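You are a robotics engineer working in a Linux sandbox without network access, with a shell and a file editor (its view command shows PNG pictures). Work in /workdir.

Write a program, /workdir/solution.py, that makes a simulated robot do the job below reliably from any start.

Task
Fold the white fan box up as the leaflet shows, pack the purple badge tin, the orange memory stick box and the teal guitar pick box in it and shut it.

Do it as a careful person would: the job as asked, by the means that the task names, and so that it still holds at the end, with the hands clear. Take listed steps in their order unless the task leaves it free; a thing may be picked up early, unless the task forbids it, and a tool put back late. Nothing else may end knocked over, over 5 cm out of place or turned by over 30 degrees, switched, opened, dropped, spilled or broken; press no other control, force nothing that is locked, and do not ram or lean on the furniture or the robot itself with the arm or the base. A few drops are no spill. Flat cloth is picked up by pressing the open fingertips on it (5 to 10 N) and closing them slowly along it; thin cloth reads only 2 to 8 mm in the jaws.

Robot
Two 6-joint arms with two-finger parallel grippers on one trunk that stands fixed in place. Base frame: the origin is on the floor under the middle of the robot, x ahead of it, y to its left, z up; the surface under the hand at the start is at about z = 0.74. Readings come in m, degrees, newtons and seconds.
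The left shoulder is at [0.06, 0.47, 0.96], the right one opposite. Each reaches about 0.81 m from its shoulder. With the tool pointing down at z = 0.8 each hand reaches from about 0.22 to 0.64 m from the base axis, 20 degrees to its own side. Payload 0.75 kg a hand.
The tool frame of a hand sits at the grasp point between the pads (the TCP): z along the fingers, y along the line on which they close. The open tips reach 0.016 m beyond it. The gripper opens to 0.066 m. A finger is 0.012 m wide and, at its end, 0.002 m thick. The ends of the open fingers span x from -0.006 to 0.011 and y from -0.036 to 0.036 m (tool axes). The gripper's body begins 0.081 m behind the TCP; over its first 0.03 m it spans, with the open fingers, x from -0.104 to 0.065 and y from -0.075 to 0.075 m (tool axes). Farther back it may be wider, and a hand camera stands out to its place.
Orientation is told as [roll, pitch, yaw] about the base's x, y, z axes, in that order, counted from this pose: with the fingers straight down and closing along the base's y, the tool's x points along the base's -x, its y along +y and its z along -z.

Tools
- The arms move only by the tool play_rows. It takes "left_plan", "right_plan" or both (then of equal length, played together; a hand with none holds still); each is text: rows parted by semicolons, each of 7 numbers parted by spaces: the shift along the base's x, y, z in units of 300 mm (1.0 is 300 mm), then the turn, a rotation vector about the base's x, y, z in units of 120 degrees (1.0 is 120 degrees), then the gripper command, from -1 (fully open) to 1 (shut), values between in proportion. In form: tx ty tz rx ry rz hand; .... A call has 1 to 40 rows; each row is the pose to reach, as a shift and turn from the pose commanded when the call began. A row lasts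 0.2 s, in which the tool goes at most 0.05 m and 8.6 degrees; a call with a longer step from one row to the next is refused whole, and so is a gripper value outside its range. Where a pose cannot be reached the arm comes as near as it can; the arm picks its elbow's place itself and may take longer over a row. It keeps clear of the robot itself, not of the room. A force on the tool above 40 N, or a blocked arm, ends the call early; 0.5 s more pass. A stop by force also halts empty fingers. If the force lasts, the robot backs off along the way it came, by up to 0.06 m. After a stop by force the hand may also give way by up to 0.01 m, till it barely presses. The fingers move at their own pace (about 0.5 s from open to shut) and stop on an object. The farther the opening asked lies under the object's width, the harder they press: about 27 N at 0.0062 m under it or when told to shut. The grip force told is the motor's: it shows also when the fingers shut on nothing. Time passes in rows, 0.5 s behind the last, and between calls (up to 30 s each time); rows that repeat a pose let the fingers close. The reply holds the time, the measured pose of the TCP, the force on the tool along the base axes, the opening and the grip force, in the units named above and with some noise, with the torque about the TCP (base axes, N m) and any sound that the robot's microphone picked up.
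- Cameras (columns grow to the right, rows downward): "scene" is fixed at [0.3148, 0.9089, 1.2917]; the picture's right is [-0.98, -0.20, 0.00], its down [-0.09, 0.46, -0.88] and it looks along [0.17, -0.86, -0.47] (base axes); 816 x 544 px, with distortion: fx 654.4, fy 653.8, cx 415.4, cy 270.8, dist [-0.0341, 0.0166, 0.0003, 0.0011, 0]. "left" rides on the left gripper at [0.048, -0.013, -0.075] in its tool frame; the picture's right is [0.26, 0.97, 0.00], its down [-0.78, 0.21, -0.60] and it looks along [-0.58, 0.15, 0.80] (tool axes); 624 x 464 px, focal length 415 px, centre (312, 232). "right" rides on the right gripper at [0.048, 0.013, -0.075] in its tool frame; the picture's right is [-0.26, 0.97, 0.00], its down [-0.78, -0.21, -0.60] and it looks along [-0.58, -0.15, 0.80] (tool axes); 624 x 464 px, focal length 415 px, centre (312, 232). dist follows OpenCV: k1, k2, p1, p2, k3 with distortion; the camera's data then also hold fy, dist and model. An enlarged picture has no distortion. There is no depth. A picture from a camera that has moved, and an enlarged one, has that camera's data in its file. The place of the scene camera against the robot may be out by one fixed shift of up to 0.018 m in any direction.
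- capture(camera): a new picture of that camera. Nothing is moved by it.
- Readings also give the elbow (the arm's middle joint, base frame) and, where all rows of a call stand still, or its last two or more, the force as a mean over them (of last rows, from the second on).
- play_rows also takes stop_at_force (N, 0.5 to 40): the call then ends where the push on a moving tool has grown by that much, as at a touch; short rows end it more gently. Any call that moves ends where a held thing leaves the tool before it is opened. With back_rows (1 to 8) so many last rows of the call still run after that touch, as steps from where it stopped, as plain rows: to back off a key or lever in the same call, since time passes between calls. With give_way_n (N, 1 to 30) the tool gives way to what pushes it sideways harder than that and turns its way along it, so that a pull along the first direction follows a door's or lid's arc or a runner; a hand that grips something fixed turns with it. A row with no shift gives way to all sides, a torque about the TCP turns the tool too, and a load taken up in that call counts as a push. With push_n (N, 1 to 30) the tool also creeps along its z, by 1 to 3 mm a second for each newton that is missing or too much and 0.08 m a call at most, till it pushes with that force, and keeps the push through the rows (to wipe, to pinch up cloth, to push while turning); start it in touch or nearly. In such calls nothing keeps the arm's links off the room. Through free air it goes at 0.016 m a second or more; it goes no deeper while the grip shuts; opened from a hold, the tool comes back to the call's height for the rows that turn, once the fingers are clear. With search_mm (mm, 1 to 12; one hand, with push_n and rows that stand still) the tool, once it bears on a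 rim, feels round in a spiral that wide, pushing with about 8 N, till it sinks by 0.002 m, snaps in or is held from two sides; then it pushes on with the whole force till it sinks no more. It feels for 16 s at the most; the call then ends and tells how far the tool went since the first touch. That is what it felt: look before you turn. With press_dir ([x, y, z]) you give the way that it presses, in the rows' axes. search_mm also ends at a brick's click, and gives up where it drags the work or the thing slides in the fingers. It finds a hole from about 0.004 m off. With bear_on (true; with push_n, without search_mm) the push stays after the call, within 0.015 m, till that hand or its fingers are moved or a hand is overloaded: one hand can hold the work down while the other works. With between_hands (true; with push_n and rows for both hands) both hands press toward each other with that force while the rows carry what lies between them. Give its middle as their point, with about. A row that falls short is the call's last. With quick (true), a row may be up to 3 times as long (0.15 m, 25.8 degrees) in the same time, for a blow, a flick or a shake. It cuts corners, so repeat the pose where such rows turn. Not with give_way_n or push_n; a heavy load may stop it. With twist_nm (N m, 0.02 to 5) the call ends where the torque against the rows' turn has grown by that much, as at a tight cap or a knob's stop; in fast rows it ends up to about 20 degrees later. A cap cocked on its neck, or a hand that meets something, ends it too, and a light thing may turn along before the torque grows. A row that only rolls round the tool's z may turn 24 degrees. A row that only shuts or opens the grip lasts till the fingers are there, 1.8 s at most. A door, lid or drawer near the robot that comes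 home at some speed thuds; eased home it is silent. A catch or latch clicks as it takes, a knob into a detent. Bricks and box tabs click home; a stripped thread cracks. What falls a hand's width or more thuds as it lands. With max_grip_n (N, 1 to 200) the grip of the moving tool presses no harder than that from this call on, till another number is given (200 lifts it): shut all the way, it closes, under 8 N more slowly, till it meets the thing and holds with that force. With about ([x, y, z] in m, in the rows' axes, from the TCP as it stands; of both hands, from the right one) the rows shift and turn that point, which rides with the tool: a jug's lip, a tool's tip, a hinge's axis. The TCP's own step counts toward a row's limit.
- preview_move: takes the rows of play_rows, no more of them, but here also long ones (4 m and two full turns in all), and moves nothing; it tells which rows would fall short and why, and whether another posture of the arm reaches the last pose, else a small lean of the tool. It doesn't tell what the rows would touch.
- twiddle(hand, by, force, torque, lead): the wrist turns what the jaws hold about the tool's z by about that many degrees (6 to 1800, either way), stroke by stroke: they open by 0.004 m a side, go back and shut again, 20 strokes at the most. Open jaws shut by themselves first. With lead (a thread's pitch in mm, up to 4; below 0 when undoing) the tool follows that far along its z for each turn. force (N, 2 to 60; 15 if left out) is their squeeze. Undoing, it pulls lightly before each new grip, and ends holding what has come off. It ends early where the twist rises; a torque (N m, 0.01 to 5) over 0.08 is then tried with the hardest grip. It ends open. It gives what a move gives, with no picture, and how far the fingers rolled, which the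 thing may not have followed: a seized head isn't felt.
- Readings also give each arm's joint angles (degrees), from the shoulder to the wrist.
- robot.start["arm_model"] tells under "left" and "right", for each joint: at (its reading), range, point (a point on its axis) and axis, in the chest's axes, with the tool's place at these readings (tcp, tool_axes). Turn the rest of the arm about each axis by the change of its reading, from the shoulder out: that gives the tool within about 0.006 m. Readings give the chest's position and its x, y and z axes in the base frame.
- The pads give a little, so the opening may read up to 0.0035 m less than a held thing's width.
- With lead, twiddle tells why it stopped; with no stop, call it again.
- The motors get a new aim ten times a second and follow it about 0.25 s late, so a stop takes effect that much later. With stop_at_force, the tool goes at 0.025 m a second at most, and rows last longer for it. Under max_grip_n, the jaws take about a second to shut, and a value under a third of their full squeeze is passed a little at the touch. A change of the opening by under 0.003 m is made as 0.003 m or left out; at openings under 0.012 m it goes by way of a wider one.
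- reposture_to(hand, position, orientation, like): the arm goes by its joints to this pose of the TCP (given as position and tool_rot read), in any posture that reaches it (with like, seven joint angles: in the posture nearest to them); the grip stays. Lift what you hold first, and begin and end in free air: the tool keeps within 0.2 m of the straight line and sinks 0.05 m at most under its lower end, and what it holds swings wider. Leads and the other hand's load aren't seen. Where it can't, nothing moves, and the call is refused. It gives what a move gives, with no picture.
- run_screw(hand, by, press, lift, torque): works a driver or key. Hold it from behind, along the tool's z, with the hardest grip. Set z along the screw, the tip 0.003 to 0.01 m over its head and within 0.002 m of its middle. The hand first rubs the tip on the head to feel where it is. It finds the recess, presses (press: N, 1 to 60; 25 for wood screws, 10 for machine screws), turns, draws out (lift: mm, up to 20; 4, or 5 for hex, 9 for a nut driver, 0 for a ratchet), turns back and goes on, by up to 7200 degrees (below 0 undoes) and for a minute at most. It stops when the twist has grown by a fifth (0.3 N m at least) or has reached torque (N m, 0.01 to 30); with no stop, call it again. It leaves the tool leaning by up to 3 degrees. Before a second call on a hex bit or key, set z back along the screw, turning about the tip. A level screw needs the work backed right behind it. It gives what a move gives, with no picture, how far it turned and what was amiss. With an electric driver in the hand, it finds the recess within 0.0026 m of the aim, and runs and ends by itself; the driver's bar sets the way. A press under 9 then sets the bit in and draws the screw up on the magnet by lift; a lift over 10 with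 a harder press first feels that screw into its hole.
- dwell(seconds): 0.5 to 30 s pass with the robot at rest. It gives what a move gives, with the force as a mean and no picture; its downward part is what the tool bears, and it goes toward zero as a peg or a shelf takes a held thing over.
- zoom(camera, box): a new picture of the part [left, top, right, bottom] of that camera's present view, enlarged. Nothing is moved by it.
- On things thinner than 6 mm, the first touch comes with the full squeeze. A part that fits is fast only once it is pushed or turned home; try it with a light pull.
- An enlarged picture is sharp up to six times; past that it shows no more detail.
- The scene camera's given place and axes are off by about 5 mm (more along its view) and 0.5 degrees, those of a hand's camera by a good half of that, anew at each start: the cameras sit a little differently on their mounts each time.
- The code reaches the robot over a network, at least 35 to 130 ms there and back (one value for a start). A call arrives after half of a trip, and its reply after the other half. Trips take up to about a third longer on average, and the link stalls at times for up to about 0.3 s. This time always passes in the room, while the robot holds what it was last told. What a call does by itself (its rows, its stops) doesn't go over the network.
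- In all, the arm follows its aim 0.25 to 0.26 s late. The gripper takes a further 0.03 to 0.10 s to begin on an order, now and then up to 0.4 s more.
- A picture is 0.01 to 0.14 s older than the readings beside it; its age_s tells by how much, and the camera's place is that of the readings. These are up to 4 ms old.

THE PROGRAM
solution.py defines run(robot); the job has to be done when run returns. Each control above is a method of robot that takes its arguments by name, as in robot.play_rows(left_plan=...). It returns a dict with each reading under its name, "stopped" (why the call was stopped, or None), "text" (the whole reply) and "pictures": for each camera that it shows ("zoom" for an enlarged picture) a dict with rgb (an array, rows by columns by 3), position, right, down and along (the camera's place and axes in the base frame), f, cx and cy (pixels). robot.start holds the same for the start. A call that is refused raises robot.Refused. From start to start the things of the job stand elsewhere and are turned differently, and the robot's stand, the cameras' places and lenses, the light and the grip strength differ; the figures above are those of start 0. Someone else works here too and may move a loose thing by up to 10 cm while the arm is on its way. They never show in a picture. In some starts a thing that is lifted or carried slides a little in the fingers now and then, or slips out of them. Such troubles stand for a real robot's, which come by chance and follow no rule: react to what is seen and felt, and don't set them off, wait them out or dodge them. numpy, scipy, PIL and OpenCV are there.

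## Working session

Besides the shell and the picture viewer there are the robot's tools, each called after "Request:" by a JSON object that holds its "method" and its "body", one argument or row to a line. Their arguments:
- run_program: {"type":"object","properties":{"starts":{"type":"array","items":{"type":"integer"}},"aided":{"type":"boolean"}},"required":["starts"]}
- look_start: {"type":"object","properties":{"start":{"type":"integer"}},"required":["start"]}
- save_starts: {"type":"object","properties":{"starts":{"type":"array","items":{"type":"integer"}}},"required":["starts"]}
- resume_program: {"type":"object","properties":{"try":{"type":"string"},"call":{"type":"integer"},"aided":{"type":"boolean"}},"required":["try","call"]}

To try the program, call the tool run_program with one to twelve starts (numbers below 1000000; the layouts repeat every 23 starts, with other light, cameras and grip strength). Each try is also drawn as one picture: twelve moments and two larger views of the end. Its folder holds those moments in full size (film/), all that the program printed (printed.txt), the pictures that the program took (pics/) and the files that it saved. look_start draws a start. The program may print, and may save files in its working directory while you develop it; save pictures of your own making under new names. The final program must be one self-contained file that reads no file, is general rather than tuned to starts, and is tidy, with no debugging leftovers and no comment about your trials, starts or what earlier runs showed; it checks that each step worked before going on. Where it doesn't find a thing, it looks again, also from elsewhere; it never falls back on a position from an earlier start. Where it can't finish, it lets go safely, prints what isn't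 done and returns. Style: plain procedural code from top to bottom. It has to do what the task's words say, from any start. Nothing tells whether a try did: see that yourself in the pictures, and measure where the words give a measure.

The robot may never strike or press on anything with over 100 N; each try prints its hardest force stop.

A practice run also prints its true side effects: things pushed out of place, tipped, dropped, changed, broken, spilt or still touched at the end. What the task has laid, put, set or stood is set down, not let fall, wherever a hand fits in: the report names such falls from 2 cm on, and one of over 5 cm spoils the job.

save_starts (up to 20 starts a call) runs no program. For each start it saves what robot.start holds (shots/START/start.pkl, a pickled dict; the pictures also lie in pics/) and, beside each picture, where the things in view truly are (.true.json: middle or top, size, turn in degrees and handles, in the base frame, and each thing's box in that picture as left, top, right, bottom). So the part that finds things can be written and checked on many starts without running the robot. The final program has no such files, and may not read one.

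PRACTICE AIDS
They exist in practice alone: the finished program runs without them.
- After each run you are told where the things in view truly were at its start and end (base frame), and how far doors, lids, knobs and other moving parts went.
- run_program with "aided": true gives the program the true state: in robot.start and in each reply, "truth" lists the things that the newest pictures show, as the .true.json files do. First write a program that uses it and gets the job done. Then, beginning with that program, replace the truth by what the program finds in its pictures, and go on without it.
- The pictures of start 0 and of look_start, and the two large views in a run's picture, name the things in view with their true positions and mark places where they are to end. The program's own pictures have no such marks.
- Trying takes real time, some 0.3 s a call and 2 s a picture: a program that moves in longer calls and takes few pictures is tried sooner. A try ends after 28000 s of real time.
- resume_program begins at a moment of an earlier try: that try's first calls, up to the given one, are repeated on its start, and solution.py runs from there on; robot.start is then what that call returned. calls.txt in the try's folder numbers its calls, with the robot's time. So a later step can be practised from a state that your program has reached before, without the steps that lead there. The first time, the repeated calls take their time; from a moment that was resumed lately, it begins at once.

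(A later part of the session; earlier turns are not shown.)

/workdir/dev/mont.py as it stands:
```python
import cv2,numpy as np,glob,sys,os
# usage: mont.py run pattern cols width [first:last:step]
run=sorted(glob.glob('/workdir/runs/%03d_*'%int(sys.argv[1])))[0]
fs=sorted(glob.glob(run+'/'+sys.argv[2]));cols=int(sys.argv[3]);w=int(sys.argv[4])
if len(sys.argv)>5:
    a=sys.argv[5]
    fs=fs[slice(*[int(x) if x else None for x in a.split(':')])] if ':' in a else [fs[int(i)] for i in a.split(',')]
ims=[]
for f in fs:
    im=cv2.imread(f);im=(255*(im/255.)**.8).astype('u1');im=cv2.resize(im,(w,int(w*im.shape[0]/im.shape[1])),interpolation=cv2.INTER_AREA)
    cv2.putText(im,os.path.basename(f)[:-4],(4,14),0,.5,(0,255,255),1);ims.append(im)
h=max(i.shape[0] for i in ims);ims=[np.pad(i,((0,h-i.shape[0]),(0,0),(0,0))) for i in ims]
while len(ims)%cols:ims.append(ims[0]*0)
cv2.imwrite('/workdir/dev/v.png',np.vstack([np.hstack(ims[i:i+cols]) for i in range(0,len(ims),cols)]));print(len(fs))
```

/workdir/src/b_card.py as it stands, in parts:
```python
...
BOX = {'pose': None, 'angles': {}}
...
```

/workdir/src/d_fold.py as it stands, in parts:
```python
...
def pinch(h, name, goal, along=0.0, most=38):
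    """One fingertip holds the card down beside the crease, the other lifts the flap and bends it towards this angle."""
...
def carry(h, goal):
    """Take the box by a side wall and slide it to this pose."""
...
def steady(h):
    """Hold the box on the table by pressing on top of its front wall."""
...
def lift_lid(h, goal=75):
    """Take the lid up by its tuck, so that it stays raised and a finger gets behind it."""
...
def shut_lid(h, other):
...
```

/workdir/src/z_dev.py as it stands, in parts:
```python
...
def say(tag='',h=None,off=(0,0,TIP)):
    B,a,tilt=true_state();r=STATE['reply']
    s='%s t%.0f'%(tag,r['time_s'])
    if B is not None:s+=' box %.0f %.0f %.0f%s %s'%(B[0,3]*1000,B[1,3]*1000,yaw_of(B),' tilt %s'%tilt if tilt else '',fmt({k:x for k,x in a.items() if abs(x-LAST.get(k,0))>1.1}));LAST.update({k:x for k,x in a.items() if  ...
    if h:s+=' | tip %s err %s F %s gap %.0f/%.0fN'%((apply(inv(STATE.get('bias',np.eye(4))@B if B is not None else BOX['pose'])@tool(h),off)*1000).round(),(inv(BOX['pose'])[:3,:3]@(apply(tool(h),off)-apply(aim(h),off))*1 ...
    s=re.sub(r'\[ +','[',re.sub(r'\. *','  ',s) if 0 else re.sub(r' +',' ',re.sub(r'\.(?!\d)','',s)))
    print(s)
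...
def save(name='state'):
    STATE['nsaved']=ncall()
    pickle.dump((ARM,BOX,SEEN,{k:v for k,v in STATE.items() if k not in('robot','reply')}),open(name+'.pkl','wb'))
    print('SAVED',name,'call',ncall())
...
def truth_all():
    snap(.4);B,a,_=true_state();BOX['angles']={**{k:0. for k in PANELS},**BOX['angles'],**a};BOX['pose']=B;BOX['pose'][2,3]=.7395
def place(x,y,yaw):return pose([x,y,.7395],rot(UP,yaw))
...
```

```bash
cd /workdir && cat src/d_fold.py
```

```text
# ---------------------------------------------------------------- folding

EDGES = {'sideL': ('sideL', -131.7, 0), 'sideR': ('sideR', 131.7, 0), 'wingL': ('wingL', -119.2, 0), 'wingR': ('wingR', 119.2, 0),
         'inner': ('inner', 0, -164.3), 'front': ('top', 0, -121), 'tuck': ('tuck', 0, 278.7)}


def crease_frame(name, along=0.0):
    """On the underside of the parent panel at a crease: x towards the flap, y along the crease, z to the inside."""
    parent, point, axis, _, _ = PANELS[name]
    y = -np.r_[axis, 0.0]
    place = np.r_[point, 0] / 1000 + np.abs(y) * along
    return BOX['pose'] @ panel_poses({**BOX['angles'], 'top': 0})[parent] @ pose(place, np.column_stack([np.cross(y, UP), y, UP]))


def across(x, z, lean, gap, side, finger=-1):
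    """Tool pose in a crease frame, closing across the crease and leaning inwards, with the tip of the inner (-1)
    or outer (1) finger at x, z."""
    closing = np.array([cos(lean), 0, sin(lean)])
    R = axes([sin(lean), 0, -cos(lean)], side * closing)
    return pose(np.array([x, 0, z]) - finger * closing * gap / 2 - R @ [.0025, 0, TIP], R)


def follow(h, frame, steps, **options):
    """Move through (pose in the frame, opening) steps."""
    plan = []
    for T, gap in steps:
        plan += line(h, [frame @ T], gap, .012, 7.5, plan[-1][0] if plan else None)
    return play({h: plan}, **options)


def flap_gap(angle, length, anchor, lean):
    """Opening at which the outer finger touches a flap at this angle while the inner tip stands on its anchor."""
    turn = angle - lean
    to_hinge = np.array([anchor, -THICK / 2])
    if turn > 90:
        return (THICK / 2 + to_hinge @ [sin(angle), -cos(angle)]) / sin(turn)
    edge = to_hinge + length * np.array([cos(angle), sin(angle)]) + THICK / 2 * np.array([sin(angle), -cos(angle)])
    return edge @ [cos(lean), sin(lean)] - .09 * max(edge @ [-sin(lean), cos(lean)], 0)


def pinch_plan(start, goal, length, anchor, most):
    """A list of (flap angle, lean, opening) for a pinch whose inner tip stands this far from the crease."""
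    first = -2.5 if start < 8 else 0
    angles = np.linspace(start, goal, int((goal - start) / 4) + 2)
    leans = np.linspace(first, most, 200)
    steps, lean = [], first
    for a in angles:
        # The edge keeps its place on the pad while it is lifted by friction; later it slides on the leaning finger.
        up_pad = length * sin(a - leans) - anchor * sin(leans)
        held = length * sin(start - first) - anchor * sin(first)
        lean = max(lean, leans[np.abs(up_pad - held).argmin()] if a < 90 else 0, most * np.clip((a - 70) / 45, -1, 1))
        if lean >= most and a - lean < 47 and steps and steps[-1][1] >= most:
            break
        gap = flap_gap(a, length, anchor, lean)
        if a - lean > 90 and (anchor * cos(lean) < length * cos(180 - a + lean) + .002 or anchor * sin(lean) / sin(a - lean) < .016):
            break
        steps.append((a, lean, gap))
    return [s for i, s in enumerate(steps) if s[0] < 30 or (len(steps) - i) % 2]


def flap(name):
    """How steep and how long a flap is, from its crease to the edge that the outer finger takes."""
    panel, u, v = EDGES[name]
    edge = apply(inv(crease_frame(name)) @ BOX['pose'] @ panel_poses(BOX['angles'])[panel], [u / 1000, v / 1000, THICK / 2])
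    return np.degrees(np.arctan2(edge[2] - THICK / 2, edge[0])), np.hypot(edge[2] - THICK / 2, edge[0])


def pinch_entry(name):
    """For a flap as it stands: its angle and length, the inner tip's distance from the crease, how much farther out the hand
    has to come down, and from which height."""
    start, length = flap(name)
    anchor = min(OPEN - .006 - length * cos(start), length - .003)
    if name != 'front':
        return start, length, anchor, .003, .02 + length * sin(start)
    x, z = roof_point(*(BOX['angles'][k] for k in ('front', 'top', 'inner')), .0433)
    return start, length, anchor, max(x + .009 - OPEN + anchor, .005), z + .02


def pinch(h, name, goal, along=0.0, most=38):
    """One fingertip holds the card down beside the crease, the other lifts the flap and bends it towards this angle."""
    start, length, anchor, wide, height = pinch_entry(name)
    steps = pinch_plan(start, goal, length, anchor, most)
    first, (_, lean, last) = steps[0][1], steps[-1]
    frame = crease_frame(name, along)
    i, q, room = choose(h, [[frame @ across(wide - anchor, z, a, g, side) for z, a, g in ((height, first, OPEN), (0, first, OPEN), (0, lean, last))]
                            for side in (1, -1)])
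    side = (1, -1)[i]
    travel(h, q, OPEN)
    refresh(h)
    start, length, anchor, wide, height = pinch_entry(name)
    steps = pinch_plan(start, goal, length, anchor, most)
    first, low = steps[0][1], .011 + max(wide - anchor, 0) * np.tan(np.radians(min(start, 45)))
    follow(h, crease_frame(name, along), [(across(wide - anchor, z, first, OPEN, side), OPEN) for z in (height - .01, low)]
           + [(across(-anchor, .01, first, OPEN, side), OPEN)])
    refresh(h)
    frame = crease_frame(name, along)
    tip = lambda: (0, -side * opening(h) / 2, TIP)  # DEV
    push = -(15 if start < 15 else 12) * UP - 3 * frame[:3, 0]
    follow(h, frame, [(across(-anchor, z, first - .5, OPEN, side), OPEN) for z in (.008, .004, THICK, THICK)], push=-8 * UP)
    deep = .011 if start < 50 else .006
    follow(h, frame, [(across(-anchor, THICK, first, steps[0][2], side), steps[0][2] - deep)] * 5,
           max_grip_n=10 if start < 50 else 30, push=push)
    felt = opening(h), STATE['reply'][h + '_grip_force']  # DEV
    if start < 50 and abs(opening(h) - steps[0][2]) < .007:
        anchor += opening(h) + .001 - steps[0][2]
        steps = pinch_plan(start, goal, length, anchor, most)
    way = [(across(-anchor, THICK, lean, gap, side), gap - np.interp(lean, (10, 35), (deep, .007 if start < 8 else .0045)))
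           for a, lean, gap in steps]
    done = follow(h, frame, way[1:] + way[-1:], push=push)
    say('%s %.0f>%.0f rm%.0f an%.0f (%.0f/%.0f)' % (SHORT[name], start, steps[-1][0], room, anchor * 1000, felt[0] * 1000, felt[1]), h, tip())  # DEV
    here = inv(frame) @ tool(h)
    lean, x = np.degrees(np.arcsin(here[0, 2])), apply(here, [0, -side * opening(h) / 2, TIP])[0]
    _, eased, gap = next(s for s in steps if s[0] > .6 * (steps[-1][0] - 12) - 8 or s is steps[-1])
    eased, gap = min(eased, lean), max(gap + .002, opening(h))
    way = [(lean + (eased - lean) * t, opening(h) + (gap - opening(h)) * t) for t in np.r_[0, 0, np.linspace(0, 1, 8)]]
    follow(h, frame, [(across(x, THICK, a, g, side), g) for a, g in way], push=-5 * UP * done)
    if name == 'front':
        follow(h, frame, [(across(x + dx, z, a, OPEN, side), OPEN) for dx, z, a in ((0, THICK, eased), (0, .014, 0), (.012, .02, 0), (.012, .085, 0))])
    else:
        move(h, [aim(h)] * 2 + [aim(h) @ pose([0, 0, -.012]), aim(h) @ pose([0, 0, -.06])], min(opening(h) + .008, OPEN))


def slide(h, goal):
    """Press the open fingertips on the box's floor and draw it to this pose."""
    start = BOX['pose']

    def at(t, spin, z=THICK):
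        return between(start, goal, t) @ pose([0, 0, z + TIP], rot(UP, spin) @ DOWN)
    spins = range(0, 360, 90)
    i, q, room = choose(h, [[at(0, s, .06), at(0, s), at(.5, s), at(1, s)] for s in spins])
    travel(h, q, OPEN)
    move(h, [at(0, spins[i], .01), at(0, spins[i])], step=.015)
    move(h, [at(t, spins[i]) for t in (0, 0, 0, .5, 1)], step=.015, turn=5, push=-8 * UP + 3 * unit(goal[:3, 3] - start[:3, 3]))
    say('slid', h)  # DEV
    move(h, [at(1, spins[i])] * 2 + [at(1, spins[i], .07)])
    BOX['pose'] = goal


def carry(h, goal):
    """Take the box by a side wall and slide it to this pose."""
    start = BOX['pose']
    grips = [pose([s * .0865, 0, .018 + TIP], rot(UP, spin) @ DOWN) for s in (-1, 1) for spin in (90, -90)]
    i, q, room = choose(h, [[lifted(start @ G, .05)] + [between(start, goal, t) @ G for t in np.linspace(0, 1, 5)] for G in grips])
    travel(h, q, .04)
    refresh(h)
    start, G = BOX['pose'], grips[i]
    out = pose([np.sign(G[0, 3]) * .006, 0, 0])
    move(h, [start @ out @ G], step=.015)
    move(h, [start @ G] * 3, 0, max_grip_n=25)
    say('gripped room %.0f' % room, h)  # DEV
    move(h, [between(start, goal, t) @ G for t in np.linspace(0, 1, 5)[1:]], step=.015, turn=5)
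    move(h, [goal @ out @ G] * 2, .035)
    move(h, [lifted(aim(h), .06)])
    BOX['pose'] = goal
    say('carried', h)  # DEV


def reaching(h, point, tilt, spin):
    """Tool pose with the fingertips at a point, tilted so that they point away from the shoulder."""
    out = point - apply(ARM[h]['chest'], ARM[h]['point'][1])
    R = rot(UP, np.degrees(np.arctan2(out[1], out[0]))) @ rot([0, 1, 0], -tilt) @ rot(UP, spin) @ DOWN
    return pose(point - R @ [.0025, 0, TIP], R)


def hold(h, u, v, tilt, spin=0, newtons=10):
    """Press the card on the table with the fingertips, and keep pressing."""
    T = reaching(h, apply(BOX['pose'], [u, v, THICK]), tilt, spin)
    _, q, room = choose(h, [[lifted(T, .04), T]])
    travel(h, q, .03)
    move(h, [lifted(T, .008), T], step=.01)
    move(h, [T] * 4, push=-newtons * UP)
    say('hold room %.0f' % room, h)  # DEV


def let_go(h):
    move(h, [aim(h)] * 2 + [lifted(aim(h), .05)])


def fold_ear(h, name, goal):
    """Take an ear between the fingers and turn it about its crease."""
    parent, point, _, outline, _ = PANELS[name]
    right, back = np.sign(outline[0][0]), np.sign(point[1])

    def at(angle, side, up=0.0):
        ear = BOX['pose'] @ panel_poses({**BOX['angles'], parent: 86, name: angle})[name]
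        R = axes([-right, 0, 0], [0, 0, side])
        return ear @ pose(np.array([right * (.114 + up), point[1] / 1000 + back * .036, THICK / 2]) - R @ [.0025, 0, TIP], R)
    start = BOX['angles'][name]
    angles = np.linspace(start, goal, int((goal - start) / 10) + 2)
    i, q, room = choose(h, [[at(start, side, .04)] + [at(a, side) for a in angles] for side in (1, -1)])
    side = (1, -1)[i]
    travel(h, q, .03, .06)
    refresh(h)
    move(h, [at(start, side)], step=.012)
    move(h, [at(start, side)] * 3, 0, max_grip_n=200)

    move(h, [at(a, side) for a in angles] + [at(goal, side)], turn=8)

    rest = .6 * (goal - 12)
    move(h, [at(a, side) for a in np.linspace(goal, rest, 6)], turn=8)
    move(h, [at(rest, side)] * 2 + [at(rest, side, .04)], .016)


def roof_point(front, top, inner, down):
    """In the front crease's frame: a point on the outside of the inner wall, this far from its crease."""
    def way(a):
        return np.array([cos(a), sin(a)])
    return (np.array([0, THICK / 2]) + .045 * way(front) + .007 * way(front + top) + down * way(front + top + inner)
            + THICK / 2 * way(front + top + inner - 90))


def roll_plan():
    """Two lists of (inner tip's x, z, lean, opening) in the front crease's frame. The inner fingertip pushes the wall up by
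    the inner wall's root; then, with the outer finger backing the wall, it folds the inner wall over and slides down inside."""
    rest = np.array([BOX['angles'][k] for k in ('front', 'top', 'inner')])
    upright = np.array([89, rest[1] + 7, rest[2] + 7])
    tips = [roof_point(*(rest + (upright - rest) * [t, t ** .3, t ** .3]), .007) for t in np.linspace(0, 1, 8)]
    raising = [(x, z, -40, .023) for x, z in [tips[0] + [.01, .01]] + tips]
    rolling = [(x, z, lean, (THICK / 2 + .001 - x) / cos(lean)) for x, z, lean in (
        (-.0135, .048, -39), (-.0145, .045, -37), (-.0155, .041, -32), (-.017, .036, -24), (-.0185, .03, -14), (-.02, .024, -4), (-.021, .018, 5))]
    return raising, rolling


def roll_front(h):
    raising, rolling = roll_plan()
    x, z, lean, gap = raising[0]
    frame = crease_frame('front')
    i, q, room = choose(h, [[frame @ across(x + .015, z + .04, lean, gap, side)]
                            + [frame @ across(*s, side) for s in (raising + rolling)[::2]] for side in (1, -1)])
    side = (1, -1)[i]
    travel(h, q, gap)
    refresh(h)
    frame = crease_frame('front')
    tip = lambda: (0, -side * opening(h) / 2, TIP)  # DEV
    raising, rolling = ([(across(*s, side), s[3]) for s in steps] for steps in roll_plan())
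    follow(h, frame, raising[:1], max_grip_n=200)
    follow(h, frame, raising[1:], push=-2 * frame[:3, 0] - 2 * UP)
    snap(.1, -.05); say('up', h, tip())  # DEV
    follow(h, frame, rolling[:3], push=-1 * frame[:3, 0] - 6 * UP)
    snap(.1, -.05); say('press', h, tip())  # DEV
    follow(h, frame, rolling[3:], push=-1 * frame[:3, 0] - 2 * UP)
    snap(.1, -.05); say('roll', h, tip()); save('s1')  # DEV
    follow(h, frame, [(across(.002, .02, 5, max(gap, .01), side, 1), gap) for gap in np.r_[np.linspace(.022, .006, 8), 0, 0]])
    snap(.1, -.05); say('shut', h, tip()); save('s2')  # DEV
    for gap in (.006, .009, .012):  # DEV
        follow(h, frame, [(across(.002, .02, 5, .01, side, 1), gap)] * 2)  # DEV
        say('ease', h, tip())  # DEV
    follow(h, frame, [(across(-.0085 - (gap - .012) / 2, z, lean, gap, side), gap) for z, lean, gap in
                      ((.019, 5, .016), (.019, 3, .022), (.02, 0, .04), (.02, 0, .06), (.09, 0, .06))])
    snap(.1, -.05); say('open', h, tip())  # DEV


def press_home(h):
    """Press on the top of the rolled wall, so that its tabs sink into their slots."""
    def at(z, spin):
        return BOX['pose'] @ pose([0, -.064, z + TIP], rot(UP, spin) @ DOWN) @ pose([-.0025, 0, 0])
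    i, q, room = choose(h, [[at(.08, spin), at(.045, spin)] for spin in (90, -90)])
    travel(h, q, OPEN, .07)
    refresh(h)
    move(h, [at(z, (90, -90)[i]) for z in (.056, .052, .05)], step=.012)
    for p in (5, 10, 14):  # DEV
        move(h, [at(.048, (90, -90)[i])] * 4, push=-p * UP)
        snap(.1, -.05); say('home', h)  # DEV
    let_go(h)



def bend_strip(h, anchor=.003):
    """Crease the narrow strip between front wall and inner wall: one fingertip stands in its crease, the other turns it up."""
    reach, height = roof_point(0, BOX['angles']['top'], BOX['angles']['inner'], .0433) - [.045, 0]
    wide = min(reach + anchor + .012, OPEN)
    frame = crease_frame('top')
    i, q, room = choose(h, [[frame @ across(-anchor, z, lean, gap, side) for z, lean, gap in ((height + .015, 0, wide), (0, 0, wide), (0, 45, .003))]
                            for side in (1, -1)])
    side = (1, -1)[i]
    tip = lambda: (0, -side * opening(h) / 2, TIP)  # DEV
    travel(h, q, wide)
    refresh(h)
    follow(h, crease_frame('top'), [(across(-anchor - .002, .01, 0, wide, side), wide)])
    refresh(h)
    frame = crease_frame('top')
    push = -14 * UP - 6 * frame[:3, 0]
    follow(h, frame, [(across(-anchor, z, 0, wide, side), wide) for z in (.008, .004, THICK, THICK)], push=-8 * UP)
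    say('down rm%.0f' % room, h, tip())  # DEV
    follow(h, frame, [(across(-anchor, THICK, 0, gap, side), gap - .003) for gap in np.r_[np.linspace(wide, .012, 12), .012]], push=push, max_grip_n=18)
    say('shut', h, tip())  # DEV
    for leans in ((0, 5, 10), (15, 20, 25, 30), (35, 40, 45, 45)):
        follow(h, frame, [(across(-anchor, THICK, lean, np.interp(lean, (0, 45), (.011, .005)), side), 0) for lean in leans], push=push,
               max_grip_n=18 if leans[0] < 10 else 200)
        say('lean %d' % leans[-1], h, tip())  # DEV
    follow(h, frame, [(across(-anchor - .001, THICK, lean, gap, side), gap) for lean, gap in ((45, .008), (38, .014), (30, .02), (20, .026), (10, .032), (5, .036))], push=-4 * UP)
    say('eased', h, tip())  # DEV
    move(h, [aim(h)] * 2 + [aim(h) @ pose([0, 0, -.07])])


def steady(h):
    """Hold the box on the table by pressing on top of its front wall."""
    def at(side, z):
        return crease_frame('front', -.06) @ across(-.004, z, -35, 0, side, 1)
    i, q, room = choose(h, [[at(side, .1), at(side, .048)] for side in (1, -1)])
    side = (1, -1)[i]
    travel(h, q, 0)
    refresh(h)
    move(h, [at(side, z) for z in (.058, .053, .049)], step=.012)
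    say('steady rm%.0f' % room, h)  # DEV
    move(h, [aim(h)] * 4, push=-10 * UP + 2 * BOX['pose'][:3, 1])
    say('steady', h)  # DEV


def lift_lid(h, goal=75):
    """Take the lid up by its tuck, so that it stays raised and a finger gets behind it."""
    def at(back, side, up=0.0):
        tuck = BOX['pose'] @ panel_poses({**BOX['angles'], 'back': back * .6, 'lid': back * .55})['tuck']
        return tuck @ pose([0, .262 + up, THICK / 2], axes([0, -1, 0], [0, 0, side])) @ pose([-.0025, 0, -TIP])
    angles = np.linspace(BOX['angles']['back'], goal, 8)
    i, q, room = choose(h, [[at(angles[0], side, .04)] + [at(a, side) for a in angles] for side in (1, -1)])
    side = (1, -1)[i]
    travel(h, q, .03, .07)
    refresh(h)
    move(h, [at(angles[0], side)], step=.012)
    move(h, [at(angles[0], side)] * 3, 0, max_grip_n=200)
    move(h, [at(a, side) for a in angles] + [at(goal, side)], step=.02)
    snap(.25, .08); say('lifted rm%.0f gap %.0f' % (room, 1000 * body_gap(joints('left'), joints('right'))), h)  # DEV
    rest = .6 * (goal - 12)
    move(h, [at(a, side) for a in np.linspace(goal, rest, 5)], step=.02)
    move(h, [at(rest, side)] * 2 + [at(rest, side, .04)], .024)


def on_lid(back, lid, down, tuck=None):
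    """In the back crease's frame: a point on the outside of the lid, or of the tuck, this far from the crease between them."""
    def way(a):
        return np.array([cos(a), sin(a)])
    corner = np.array([0, THICK / 2]) + .0452 * way(back) + .1281 * way(back + lid)
    slope = back + lid + (tuck or 0)
    return corner + (down if tuck else -down) * way(slope) + THICK / 2 * way(slope - 90)


def lid_plan():
    """Two lists of (rear tip's x, z, lean, opening) in the back crease's frame. The rear finger pushes the lid over from
    behind; then the front finger turns the tuck in, and both bring the lid down."""
    raising = []
    for back, lid in list(np.linspace((BOX['angles']['back'], BOX['angles']['lid']), (78, 30), 7)) + [(87, 35), (90, 43)]:
        lean = np.interp(back + lid, (70, 133), (-55, -36))
        down = np.interp(back + lid, (70, 133), (.016, .035))
        steep = max(back + lid, 90 + lean)
        x, z = on_lid(back, lid, 0) - down * np.array([cos(steep), sin(steep)])
        raising.append((x, z, lean, .06))
    lowering = []
    for back, lid, tuck, down in ((90, 48, 60, .023), (88, 56, 70, .023), (87, 62, 82, .023), (87, 65, 95, .023), (87, 68, 105, .022),
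                                  (87, 72, 109, .02), (87, 76, 109, .019), (88, 79, 106, .016), (88, 82, 98, .012)):
        rear, front = on_lid(back, lid, .036), on_lid(back, lid, down, tuck)
        lowering.append((*rear, np.degrees(np.arctan2(*(rear - front)[::-1])), np.linalg.norm(rear - front)))
    lowering += [(*on_lid(back, lid, .036), lean, .05) for back, lid, lean in ((89, 84, 5), (89, 87, -4), (89, 90, -10), (89, 91.5, -10))]
    return raising, lowering


def shut_lid(h, other):
    def steps(side):
        raising, lowering = ([(across(*s, side, 1), s[3]) for s in part] for part in lid_plan())
        first, gap = raising[0]
        return [(pose([.025, 0, 0]) @ first @ pose([0, 0, -.012]), gap), (pose([.005, 0, -.005]) @ first, gap)], raising, lowering
    frame = crease_frame('back', -.035)
    i, q, room = choose(h, [[frame @ T for T, _ in sum(steps(side), [])] for side in (1, -1)])
    side = (1, -1)[i]
    tip = lambda: (0, -side * opening(h) / 2, TIP)  # DEV
    travel(h, ik(h, lifted(fk(h, q), .06), q), .06, .16)
    refresh(h)
    frame = crease_frame('back', -.035)
    entry, raising, lowering = steps(side)
    follow(h, frame, entry + raising)
    say('lid rm%.0f side %d gap %.0f' % (room, side, 1000 * body_gap(joints('left'), joints('right'), .06, 0)), h, tip())  # DEV
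    snap(.14, 0); save('s1')  # DEV
    for a, b in ((0, 3), (3, 5), (5, 7), (7, 9), (9, 13)):  # DEV
        follow(h, frame, lowering[a:b])
        snap(.14, 0); say('lid gap %.0f' % (1000 * body_gap(joints('left'), joints('right'), .05, 0)), h, tip())  # DEV
    save('s2')  # DEV
    let_go(h)
    move(other, [aim(other)] * 2 + [aim(other) @ pose([0, 0, -.08])])
    snap(.14, 0); say('free', h)  # DEV
```

```bash
cd /workdir && cat src/c_cal.py src/z_dev.py dev/build.py dev/lib.py; cat dev/e18.py dev/e19.py
```

```text
ON_TABLE = np.array([1, 1, .01, .002, .002, 6])
JOINT_DOUBT = [.8, .8, .8, 2.5, 1.5, 2.0]
MOUNT_DOUBT = [.003] * 3 + [.005] * 3


def viewing_posture(h, target, distance, tilt, heading, spin):
    """Joint angles with which the hand's camera looks at a point from this far, tilted towards a heading."""
    R = rot([-sin(heading), cos(heading), 0], -tilt) @ rot(UP, spin) @ DOWN
    ray = unit([-.45, .1 if h == 'left' else -.1, .9])
    T = pose(target - R @ (np.array([.048, 0, -.075]) + ray * distance), R)
    found = [q for q in postures(h, T) if q[4] > 0 and abs(q[3]) < 80]
    return found[0] if found and T[2, 3] > TABLE + .09 else None


def calibrate(h, count=8):
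    """Look at the flat blank from several postures and work out the arm's joint offsets and its camera's place."""
    rng = np.random.default_rng(1)
    options = []
    for _ in range(400):
        target = apply(BOX['pose'], [rng.uniform(-.06, .06), rng.uniform(-.08, .12), 0])
        q = viewing_posture(h, target, rng.uniform(.2, .36), rng.uniform(0, 45), rng.uniform(0, 360), rng.uniform(-150, 150))
        if q is not None and unit(target - apply(fk(h, q), [.048, 0, -.075]))[2] < -.6 and joint_room(h, q) > 6:
            options.append(q)
    chosen = [min(options, key=lambda q: np.abs(q - ARM[h]['q']).sum())]
    while len(chosen) < count:
        chosen.append(max(options, key=lambda q: min(np.linalg.norm((q - c) * [2, 1, 1, 1.5, 1.5, .7]) for c in chosen)))
    views, first = [], (ARM[h]['offset'], SEEN[h])
    while chosen:
        q = chosen.pop(int(np.argmin([np.abs(c - ARM[h]['q']).max() for c in chosen])))
        play({h: swing(h, q)})
        views.append(look(h))
    r = fit(views, {'box': ON_TABLE * .004, h + ' joints': JOINT_DOUBT, h: MOUNT_DOUBT}, (25, 18, 12, 8, 5, 3, 2, 1.5, 1, 1))
    print(h, r['share'], ARM[h]['offset'], r['doubt'][h + ' joints'], SEEN[h] * 1000, r['doubt'][h] * 1000)  # DEV
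    return views


import pickle,re
np.set_printoptions(precision=2,suppress=True,linewidth=200)
VIEWS=[];LOG=[];LAST={}
def save_log():pickle.dump((LOG,ARM),open('log.pkl','wb'))
NAMES={'left side':'sideL','right side':'sideR','left front ear':'front_earL','right front ear':'front_earR','left back ear':'back_earL','right back ear':'back_earR','front wall':'front','wall top':'top','inner wall':'inner','back wall':'back','lid':'lid','left lid wing':'wingL','right lid wing':'wingR'}
SHORT={'sideL':'sL','sideR':'sR','front_earL':'feL','front_earR':'feR','back_earL':'beL','back_earR':'beR','front':'F','top':'T','inner':'I','back':'B','lid':'Lid','wingL':'wL','wingR':'wR','tuck':'tk'}
def true_state(tr=None):
    tr=tr or STATE['reply'].get('truth') or [];B=None;a={};tilt=0
    for t in tr:
        if t['name']=='white fan box':B=pose(t['centre'][:2]+[t['centre'][2]-.0015],rot(UP,t['yaw']));tilt=t['tilt']
        elif 'now' in t and t['name'].startswith('white fan box'):a[NAMES.get(t['name'][14:],'tuck')]=t['now']
    return B,a,tilt
def fmt(a):return ' '.join('%s=%.0f'%(SHORT[k],a[k]) for k in SHORT if k in a)
def yaw_of(B):return np.degrees(np.arctan2(B[1,0],B[0,0]))
def say(tag='',h=None,off=(0,0,TIP)):
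    B,a,tilt=true_state();r=STATE['reply']
    s='%s t%.0f'%(tag,r['time_s'])
    if B is not None:s+=' box %.0f %.0f %.0f%s %s'%(B[0,3]*1000,B[1,3]*1000,yaw_of(B),' tilt %s'%tilt if tilt else '',fmt({k:x for k,x in a.items() if abs(x-LAST.get(k,0))>1.1}));LAST.update({k:x for k,x in a.items() if abs(x-LAST.get(k,0))>1.1})
    if h:s+=' | tip %s err %s F %s gap %.0f/%.0fN'%((apply(inv(STATE.get('bias',np.eye(4))@B if B is not None else BOX['pose'])@tool(h),off)*1000).round(),(inv(BOX['pose'])[:3,:3]@(apply(tool(h),off)-apply(aim(h),off))*1000).round(),(BOX['pose'][:3,:3].T@force(h)).round(0),opening(h)*1000,r[h+'_grip_force'])
    s=re.sub(r'\[ +','[',re.sub(r'\. *','  ',s) if 0 else re.sub(r' +',' ',re.sub(r'\.(?!\d)','',s)))
    print(s)
def ncall():return STATE['robot']._n-1+STATE.get('n0',0)
def save(name='state'):
    STATE['nsaved']=ncall()
    pickle.dump((ARM,BOX,SEEN,{k:v for k,v in STATE.items() if k not in('robot','reply')}),open(name+'.pkl','wb'))
    print('SAVED',name,'call',ncall())
def save_views():
    pickle.dump(([({k:v for k,v in w.items() if k!='channels'}|{'hidden':w['hidden'].astype('u1')},a,b,t) for w,a,b,t in VIEWS],ARM,SEEN,BOX),open('views.pkl','wb'))
def load(robot,blob):
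    import base64,zlib
    a,b,s,st=pickle.loads(zlib.decompress(base64.b64decode(blob)))
    for h in HANDS:ARM[h].update(a[h])
    for h in HANDS:ARM[h].setdefault('push',np.zeros(3))
    BOX.update(b);SEEN.update(s);STATE.update(st);STATE.update(robot=robot,reply=robot.start,n0=st.get('nsaved',38))
def overlay(view,name=None):
    C=inv(BOX['pose'])@view_pose(view);im=view['rgb'][...,::-1].copy();im[view['hidden']>0]//=2
    sm,n,kind=visible_edges(view,C,BOX['angles'],SAMPLES);px,_=project(view,C,model_points(sm,BOX['angles']))
    for p,k in zip(px,kind):cv2.circle(im,tuple((p*16).astype(int)),18,(0,0,255) if k else (255,255,0),-1,cv2.LINE_AA,4)
    if name:cv2.imwrite('o_%03d_%s.png'%(ncall(),name),im)
    return im
def snap(r=.2,v=0):return look_from_afar(apply(BOX['pose'],[0,v,.04]),r)
def refresh(h):
    B,a,_=true_state()
    v=look(h);B,a,_=true_state();BOX['angles']={**{k:0. for k in PANELS},**BOX['angles'],**a}
    if B is not None:
        BOX['pose']=STATE.get('bias',np.eye(4))@B;BOX['pose'][2,3]=.7395
    fit([v],{'box':ON_TABLE*.004},(8,5,3,2,1))
    if B is not None:STATE['bias']=BOX['pose']@inv(B)
def truth_all():
    snap(.4);B,a,_=true_state();BOX['angles']={**{k:0. for k in PANELS},**BOX['angles'],**a};BOX['pose']=B;BOX['pose'][2,3]=.7395
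def place(x,y,yaw):return pose([x,y,.7395],rot(UP,yaw))
def run(robot):
    if BLOB:load(robot,BLOB)
    try:main(robot)
    finally:save();save_views()

def body_gap(ql,qr,gl=.03,gr=.03):
    from scipy.spatial import cKDTree
    def cloud(h,q,g):
        out=[];rng=np.random.default_rng(0)
        for b in arm_bodies(h,q,g):
            i=rng.integers(0,len(b),(600,3));w=rng.dirichlet([.4]*3,600);out.append(np.vstack([b,(b[i]*w[...,None]).sum(1)]))
        return np.vstack(out)
    return cKDTree(cloud('left',ql,gl)).query(cloud('right',qr,gr))[0].min()

def rewind(n,hs=('left',)):
    STATE['n0']=n
    for h in hs:ARM[h].update(q=joints(h),sent=read_pose(h),lost=True,push=np.zeros(3),gap=opening(h))
import sys,glob,base64,zlib
# build.py experiment.py [state.pkl]
s=''.join(open(f).read() for f in sorted(glob.glob('/workdir/src/*.py')))
if len(sys.argv)>2:s+='\nBLOB=%r\n'%base64.b64encode(zlib.compress(open(glob.glob(sys.argv[2])[0],'rb').read()))
else:s+='\nBLOB=None\n'
s+=open(sys.argv[1]).read()
compile(s,'solution.py','exec');open('/workdir/solution.py','w').write(s)
import glob,sys,json
exec(''.join(open(f).read() for f in sorted(glob.glob('/workdir/src/*.py'))))
def load_views(run):
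    v,a,s,b=pickle.load(open(glob.glob('/workdir/runs/%s_*/views.pkl'%run)[0] if '/' not in run else run,'rb'))
    for h in HANDS:ARM[h].update(a[h])
    SEEN.update(s);BOX.update(b)
    for w in v:w[0]['hidden']=w[0]['hidden'].astype('f4')
    return v
def park(h):
    s=1 if h=='left' else -1
    travel(h,postures(h,pose([.3,s*.35,1.05],DOWN))[0],OPEN)
def main(robot):
    h='left';truth_all()
    park('right')
    carry(h,place(.35,.365,-110));truth_all()
    for n in ('wingL','wingR'):
      for i in range(6):
        if BOX['angles'][n]>87:break
        pinch(h,n,170,along=.18,most=38);truth_all()
    say('wings');save('s0')
    carry(h,place(.385,.185,-18));truth_all()
    for i in range(6):
        if BOX['angles']['tuck']>90:break
        pinch(h,'tuck',175,most=42 if BOX['angles']['tuck']>50 else 38);truth_all()
    say('tuck')
def main(robot):
    h='left';truth_all()
    steady('right');lift_lid(h);truth_all();say('up');save('s0')
    shut_lid(h,'right');truth_all();say('end')
```

```bash
cd /workdir && sed -i "s/crease_frame('back', -.035)/crease_frame('back', .035)/" src/d_fold.py && cat > dev/e20.py <<'E'
def main(robot):
    h='left';truth_all()
    carry(h,place(.385,.185,-18));truth_all()
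    for i in range(4):
        if BOX['angles']['tuck']>50:break
        pinch(h,'tuck',110,most=38);truth_all()
    say('tuck');save('s3')
    steady('right');lift_lid(h);truth_all();say('up');save('s0')
    shut_lid(h,'right');truth_all();say('end')
E
python3 dev/build.py dev/e20.py 'runs/056_*/s0.pkl'
```

```text
(no output)
```

Request:
{"method": "resume_program", "body": {
  "try": "runs/056_start19",
  "call": 429,
  "aided": true
}}

```text
start 19: the program ran to its end; ended at 719 s after 62 calls; force stops 1, the hardest at 40 N; side effects: fan box lid is still touched; picture: runs/060_start19/film.png
truly, at the start (base frame, m): white fan box middle [0.355, 0.093, 0.741], turned -80.0 degrees; purple badge tin middle [0.318, -0.175, 0.758], turned -101.0 degrees; white fan box inside top [0.357, 0.094, 0.743], turned -80.0 degrees; orange memory stick box middle [0.382, -0.223, 0.757], turned -120.0 degrees; teal guitar pick box middle [0.46, -0.239, 0.757], turned -104.0 degrees; white fan box front wall middle [0.265, 0.078, 0.741], turned to -0.0 degrees (shut 90.0, open 0.0); white fan box left side middle [0.337, 0.201, 0.741], turned to 0.0 degrees (shut 90.0, open 0.0); white fan box back wall middle [0.446, 0.109, 0.741], turned to -0.0 degrees (shut 90.0, open 0.0); white fan box wall top middle [0.239, 0.074, 0.741], turned to -0.0 degrees (shut 90.0, open 0.0); white fan box left front ear middle [0.244, 0.185, 0.741], turned to -0.0 degrees (shut 90.0, open 0.0); white fan box right side middle [0.373, -0.014, 0.741], turned to 0.0 degrees (shut 90.0, open 0.0); white fan box inner wall middle [0.214, 0.069, 0.741], turned to -0.0 degrees (shut 90.0, open 0.0); white fan box left back ear middle [0.427, 0.216, 0.741], turned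 to 0.0 degrees (shut 90.0, open 0.0); brown goods board middle [0.386, -0.214, 0.744], turned -113.0 degrees; white fan box right front ear middle [0.28, -0.03, 0.741], turned to -0.0 degrees (shut 90.0, open 0.0); white fan box right back ear middle [0.463, 0.001, 0.741], turned to 0.0 degrees (shut 90.0, open 0.0)
truly, at the end (base frame, m): white fan box middle [0.394, 0.16, 0.741], turned -27.0 degrees; purple badge tin middle [0.318, -0.175, 0.758], turned -101.0 degrees; white fan box inside top [0.395, 0.162, 0.743], turned -27.0 degrees; orange memory stick box middle [0.382, -0.223, 0.757], turned -120.0 degrees; teal guitar pick box middle [0.46, -0.239, 0.757], turned -104.0 degrees; white fan box lid flap middle [0.386, 0.145, 0.823], turned to 71.8 degrees (shut 90.0, open 0.0); white fan box wall top middle [0.364, 0.101, 0.787], turned to 89.9 degrees (shut 90.0, open 0.0); white fan box lid middle [0.418, 0.205, 0.801], turned to 112.7 degrees (shut 90.0, open 0.0); white fan box right lid wing middle [0.482, 0.16, 0.789], turned to 101.8 degrees (shut 90.0, open 0.0); white fan box right front ear middle [0.416, 0.075, 0.764], turned to 89.6 degrees (shut 90.0, open 0.0); white fan box inner wall middle [0.366, 0.105, 0.764], turned to 89.2 degrees (shut 90.0, open 0.0); white fan box front wall middle [0.363, 0.098, 0.764], turned to 89.3 degrees (shut 90.0, open 0.0); white fan box left front ear middle [0.312, 0.128, 0.764], turned to 89.6 degrees (shut 90.0, open 0.0); white fan box right side middle [0.472, 0.12, 0.764], turned to 89.2 degrees (shut 90.0, open 0.0); white fan box right back ear middle [0.486, 0.159, 0.764], turned to 168.2 degrees (shut 90.0, open 0.0); white fan box left lid wing middle [0.343, 0.232, 0.789], turned to 102.1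 degrees (shut 90.0, open 0.0)
truly, parts that move: white fan box front wall turns from 90 (shut) to 0 (open) degrees: -0 at the start, -0 to 90.6 on the way, 89.3 at the end; white fan box left side turns from 90 (shut) to 0 (open) degrees: 0 at the start, 0 to 89.8 on the way, 89.2 at the end; white fan box back wall turns from 90 (shut) to 0 (open) degrees: -0 at the start, -0.2 to 37.2 on the way, 16.9 at the end; white fan box wall top turns from 90 (shut) to 0 (open) degrees: -0 at the start, -0 to 90.1 on the way, 89.9 at the end; white fan box left front ear turns from 90 (shut) to 0 (open) degrees: -0 at the start, -0 to 90.1 on the way, 89.6 at the end; white fan box right side turns from 90 (shut) to 0 (open) degrees: 0 at the start, 0 to 89.3 on the way, 89.2 at the end; white fan box inner wall turns from 90 (shut) to 0 (open) degrees: -0 at the start, -0 to 90.7 on the way, 89.2 at the end; white fan box left back ear turns from 90 (shut) to 0 (open) degrees: 0 at the start, 0 to 100.1 on the way, 100.1 at the end
gripped room 23 t632 box 356 349 -111 sL=90 sR=89 beL=83 beR=83 F=89 T=88 I=91 wL=94 wR=93 | tip [-87 -0 19] err [1 -0 1] F [-1 4 -4] gap 2/13N
carried t638 box 389 180 -18 | tip [-89 0 75] err [2 0 -4] F [-1 0 -3] gap 35/0N
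tk 0>71 rm25 an25 (60/8) t651 box 390 182 -18 tk=68 | tip [0 219 3] err [-2 4 0] F [-13 7 31] gap 50/9N
tk 32>110 rm25 an24 (53/7) t666 box 391 180 -18 tk=135 | tip [-1 212 3] err [-3 -8 -1] F [-14 1 28] gap 22/0N
tuck t670 box 392 177 -19 tk=72
SAVED s3 call 458
steady rm14 t678 box 393 178 -19 feL=90 F=90 | tip [-57 -67 50] err [2 -0 0] F [-1 -11 7] gap 0/25N
steady t680 box 393 178 -19 | tip [-56 -66 50] err [2 0 -0] F [1 -1 18] gap 0/26N
lifted rm17 gap 8 t689 box 393 179 -19 beL=85 B=37 Lid=51 tk=69 | tip [2 91 164] err [-1 1 -4] F [-6 6 1] gap 2/33N
up t693 box 393 179 -19 beL=83 Lid=21 tk=70
SAVED s0 call 473
lid rm14 side 1 gap 88 t706 box 397 165 -28 feR=91 beL=99 Lid=78 tk=72 | tip [47 11 166] err [19 33 14] F [-1 11 16] gap 60/0N
SAVED s1 call 477
lid gap 9 t708 box 397 165 -28 Lid=98 wL=110 wR=109 | tip [35 -38 95] err [-1 -0 -2] F [-9 3 1] gap 48/1N
lid gap 1 t710 box 397 165 -28 Lid=103 tk=74 | tip [36 -30 83] err [2 3 2] F [-8 6 6] gap 39/0N
lid gap 1 t711 box 397 165 -28 beR=166 T=90 I=89 Lid=117 wR=107 tk=85 | tip [41 -20 71] err [8 14 5] F [-7 10 10] gap 36/0N
lid gap 2 t713 box 397 165 -28 beR=172 Lid=123 wR=103 tk=74 | tip [43 -26 62] err [9 13 4] F [10 -0 3] gap 39/0N
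lid gap 17 t715 box 398 163 -29 Lid=124 wR=120 tk=72 | tip [43 -41 67] err [8 11 10] F [-3 6 22] gap 51/2N
SAVED s2 call 487
free t718 box 394 160 -27 beR=168 F=89 Lid=113 wL=102 wR=102 | tip [34 -26 102] err [-0 -2 -1] F [1 0 -4] gap 50/1N
end t718 box 394 160 -27 
SAVED state call 491
```

```bash
cd /workdir && cat runs/060_start19/printed.txt | head -30; ls runs/060_start19/pics | tr '\n' ' '; python3 dev/mont.py 060 'pics/*zoom*.png' 3 600 4:13
```

```text
gripped room 23 t632 box 356 349 -111 sL=90 sR=89 beL=83 beR=83 F=89 T=88 I=91 wL=94 wR=93 | tip [-87 -0 19] err [1 -0 1] F [-1 4 -4] gap 2/13N
carried t638 box 389 180 -18 | tip [-89 0 75] err [2 0 -4] F [-1 0 -3] gap 35/0N
tk 0>71 rm25 an25 (60/8) t651 box 390 182 -18 tk=68 | tip [0 219 3] err [-2 4 0] F [-13 7 31] gap 50/9N
tk 32>110 rm25 an24 (53/7) t666 box 391 180 -18 tk=135 | tip [-1 212 3] err [-3 -8 -1] F [-14 1 28] gap 22/0N
tuck t670 box 392 177 -19 tk=72
SAVED s3 call 458
steady rm14 t678 box 393 178 -19 feL=90 F=90 | tip [-57 -67 50] err [2 -0 0] F [-1 -11 7] gap 0/25N
steady t680 box 393 178 -19 | tip [-56 -66 50] err [2 0 -0] F [1 -1 18] gap 0/26N
lifted rm17 gap 8 t689 box 393 179 -19 beL=85 B=37 Lid=51 tk=69 | tip [2 91 164] err [-1 1 -4] F [-6 6 1] gap 2/33N
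up t693 box 393 179 -19 beL=83 Lid=21 tk=70
SAVED s0 call 473
lid rm14 side 1 gap 88 t706 box 397 165 -28 feR=91 beL=99 Lid=78 tk=72 | tip [47 11 166] err [19 33 14] F [-1 11 16] gap 60/0N
SAVED s1 call 477
lid gap 9 t708 box 397 165 -28 Lid=98 wL=110 wR=109 | tip [35 -38 95] err [-1 -0 -2] F [-9 3 1] gap 48/1N
lid gap 1 t710 box 397 165 -28 Lid=103 tk=74 | tip [36 -30 83] err [2 3 2] F [-8 6 6] gap 39/0N
lid gap 1 t711 box 397 165 -28 beR=166 T=90 I=89 Lid=117 wR=107 tk=85 | tip [41 -20 71] err [8 14 5] F [-7 10 10] gap 36/0N
lid gap 2 t713 box 397 165 -28 beR=172 Lid=123 wR=103 tk=74 | tip [43 -26 62] err [9 13 4] F [10 -0 3] gap 39/0N
lid gap 17 t715 box 398 163 -29 Lid=124 wR=120 tk=72 | tip [43 -41 67] err [8 11 10] F [-3 6 22] gap 51/2N
SAVED s2 call 487
free t718 box 394 160 -27 beR=168 F=89 Lid=113 wL=102 wR=102 | tip [34 -26 102] err [-0 -2 -1] F [1 0 -4] gap 50/1N
end t718 box 394 160 -27 
SAVED state call 491
493_zoom.json 493_zoom.png 494_zoom.json 494_zoom.png 496_left.json 496_left.png 503_zoom.json 503_zoom.png 505_left.json 505_left.png 507_left.json 507_left.png 513_zoom.json 513_zoom.png 515_left.json 515_left.png 517_left.json 517_left.png 523_zoom.json 523_zoom.png 528_right.json 528_right.png 532_left.json 532_left.png 536_zoom.json 536_zoom.png 539_zoom.json 539_zoom.png 541_left.json 541_left.png 543_zoom.json 543_zoom.png 545_zoom.json 545_zoom.png 547_zoom.json 547_zoom.png 550_zoom.json 550_zoom.png 552_zoom.json 552_zoom.png 554_zoom.json 554_zoom.png 557_zoom.json 557_zoom.png 558_zoom.json 558_zoom.png 9
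```

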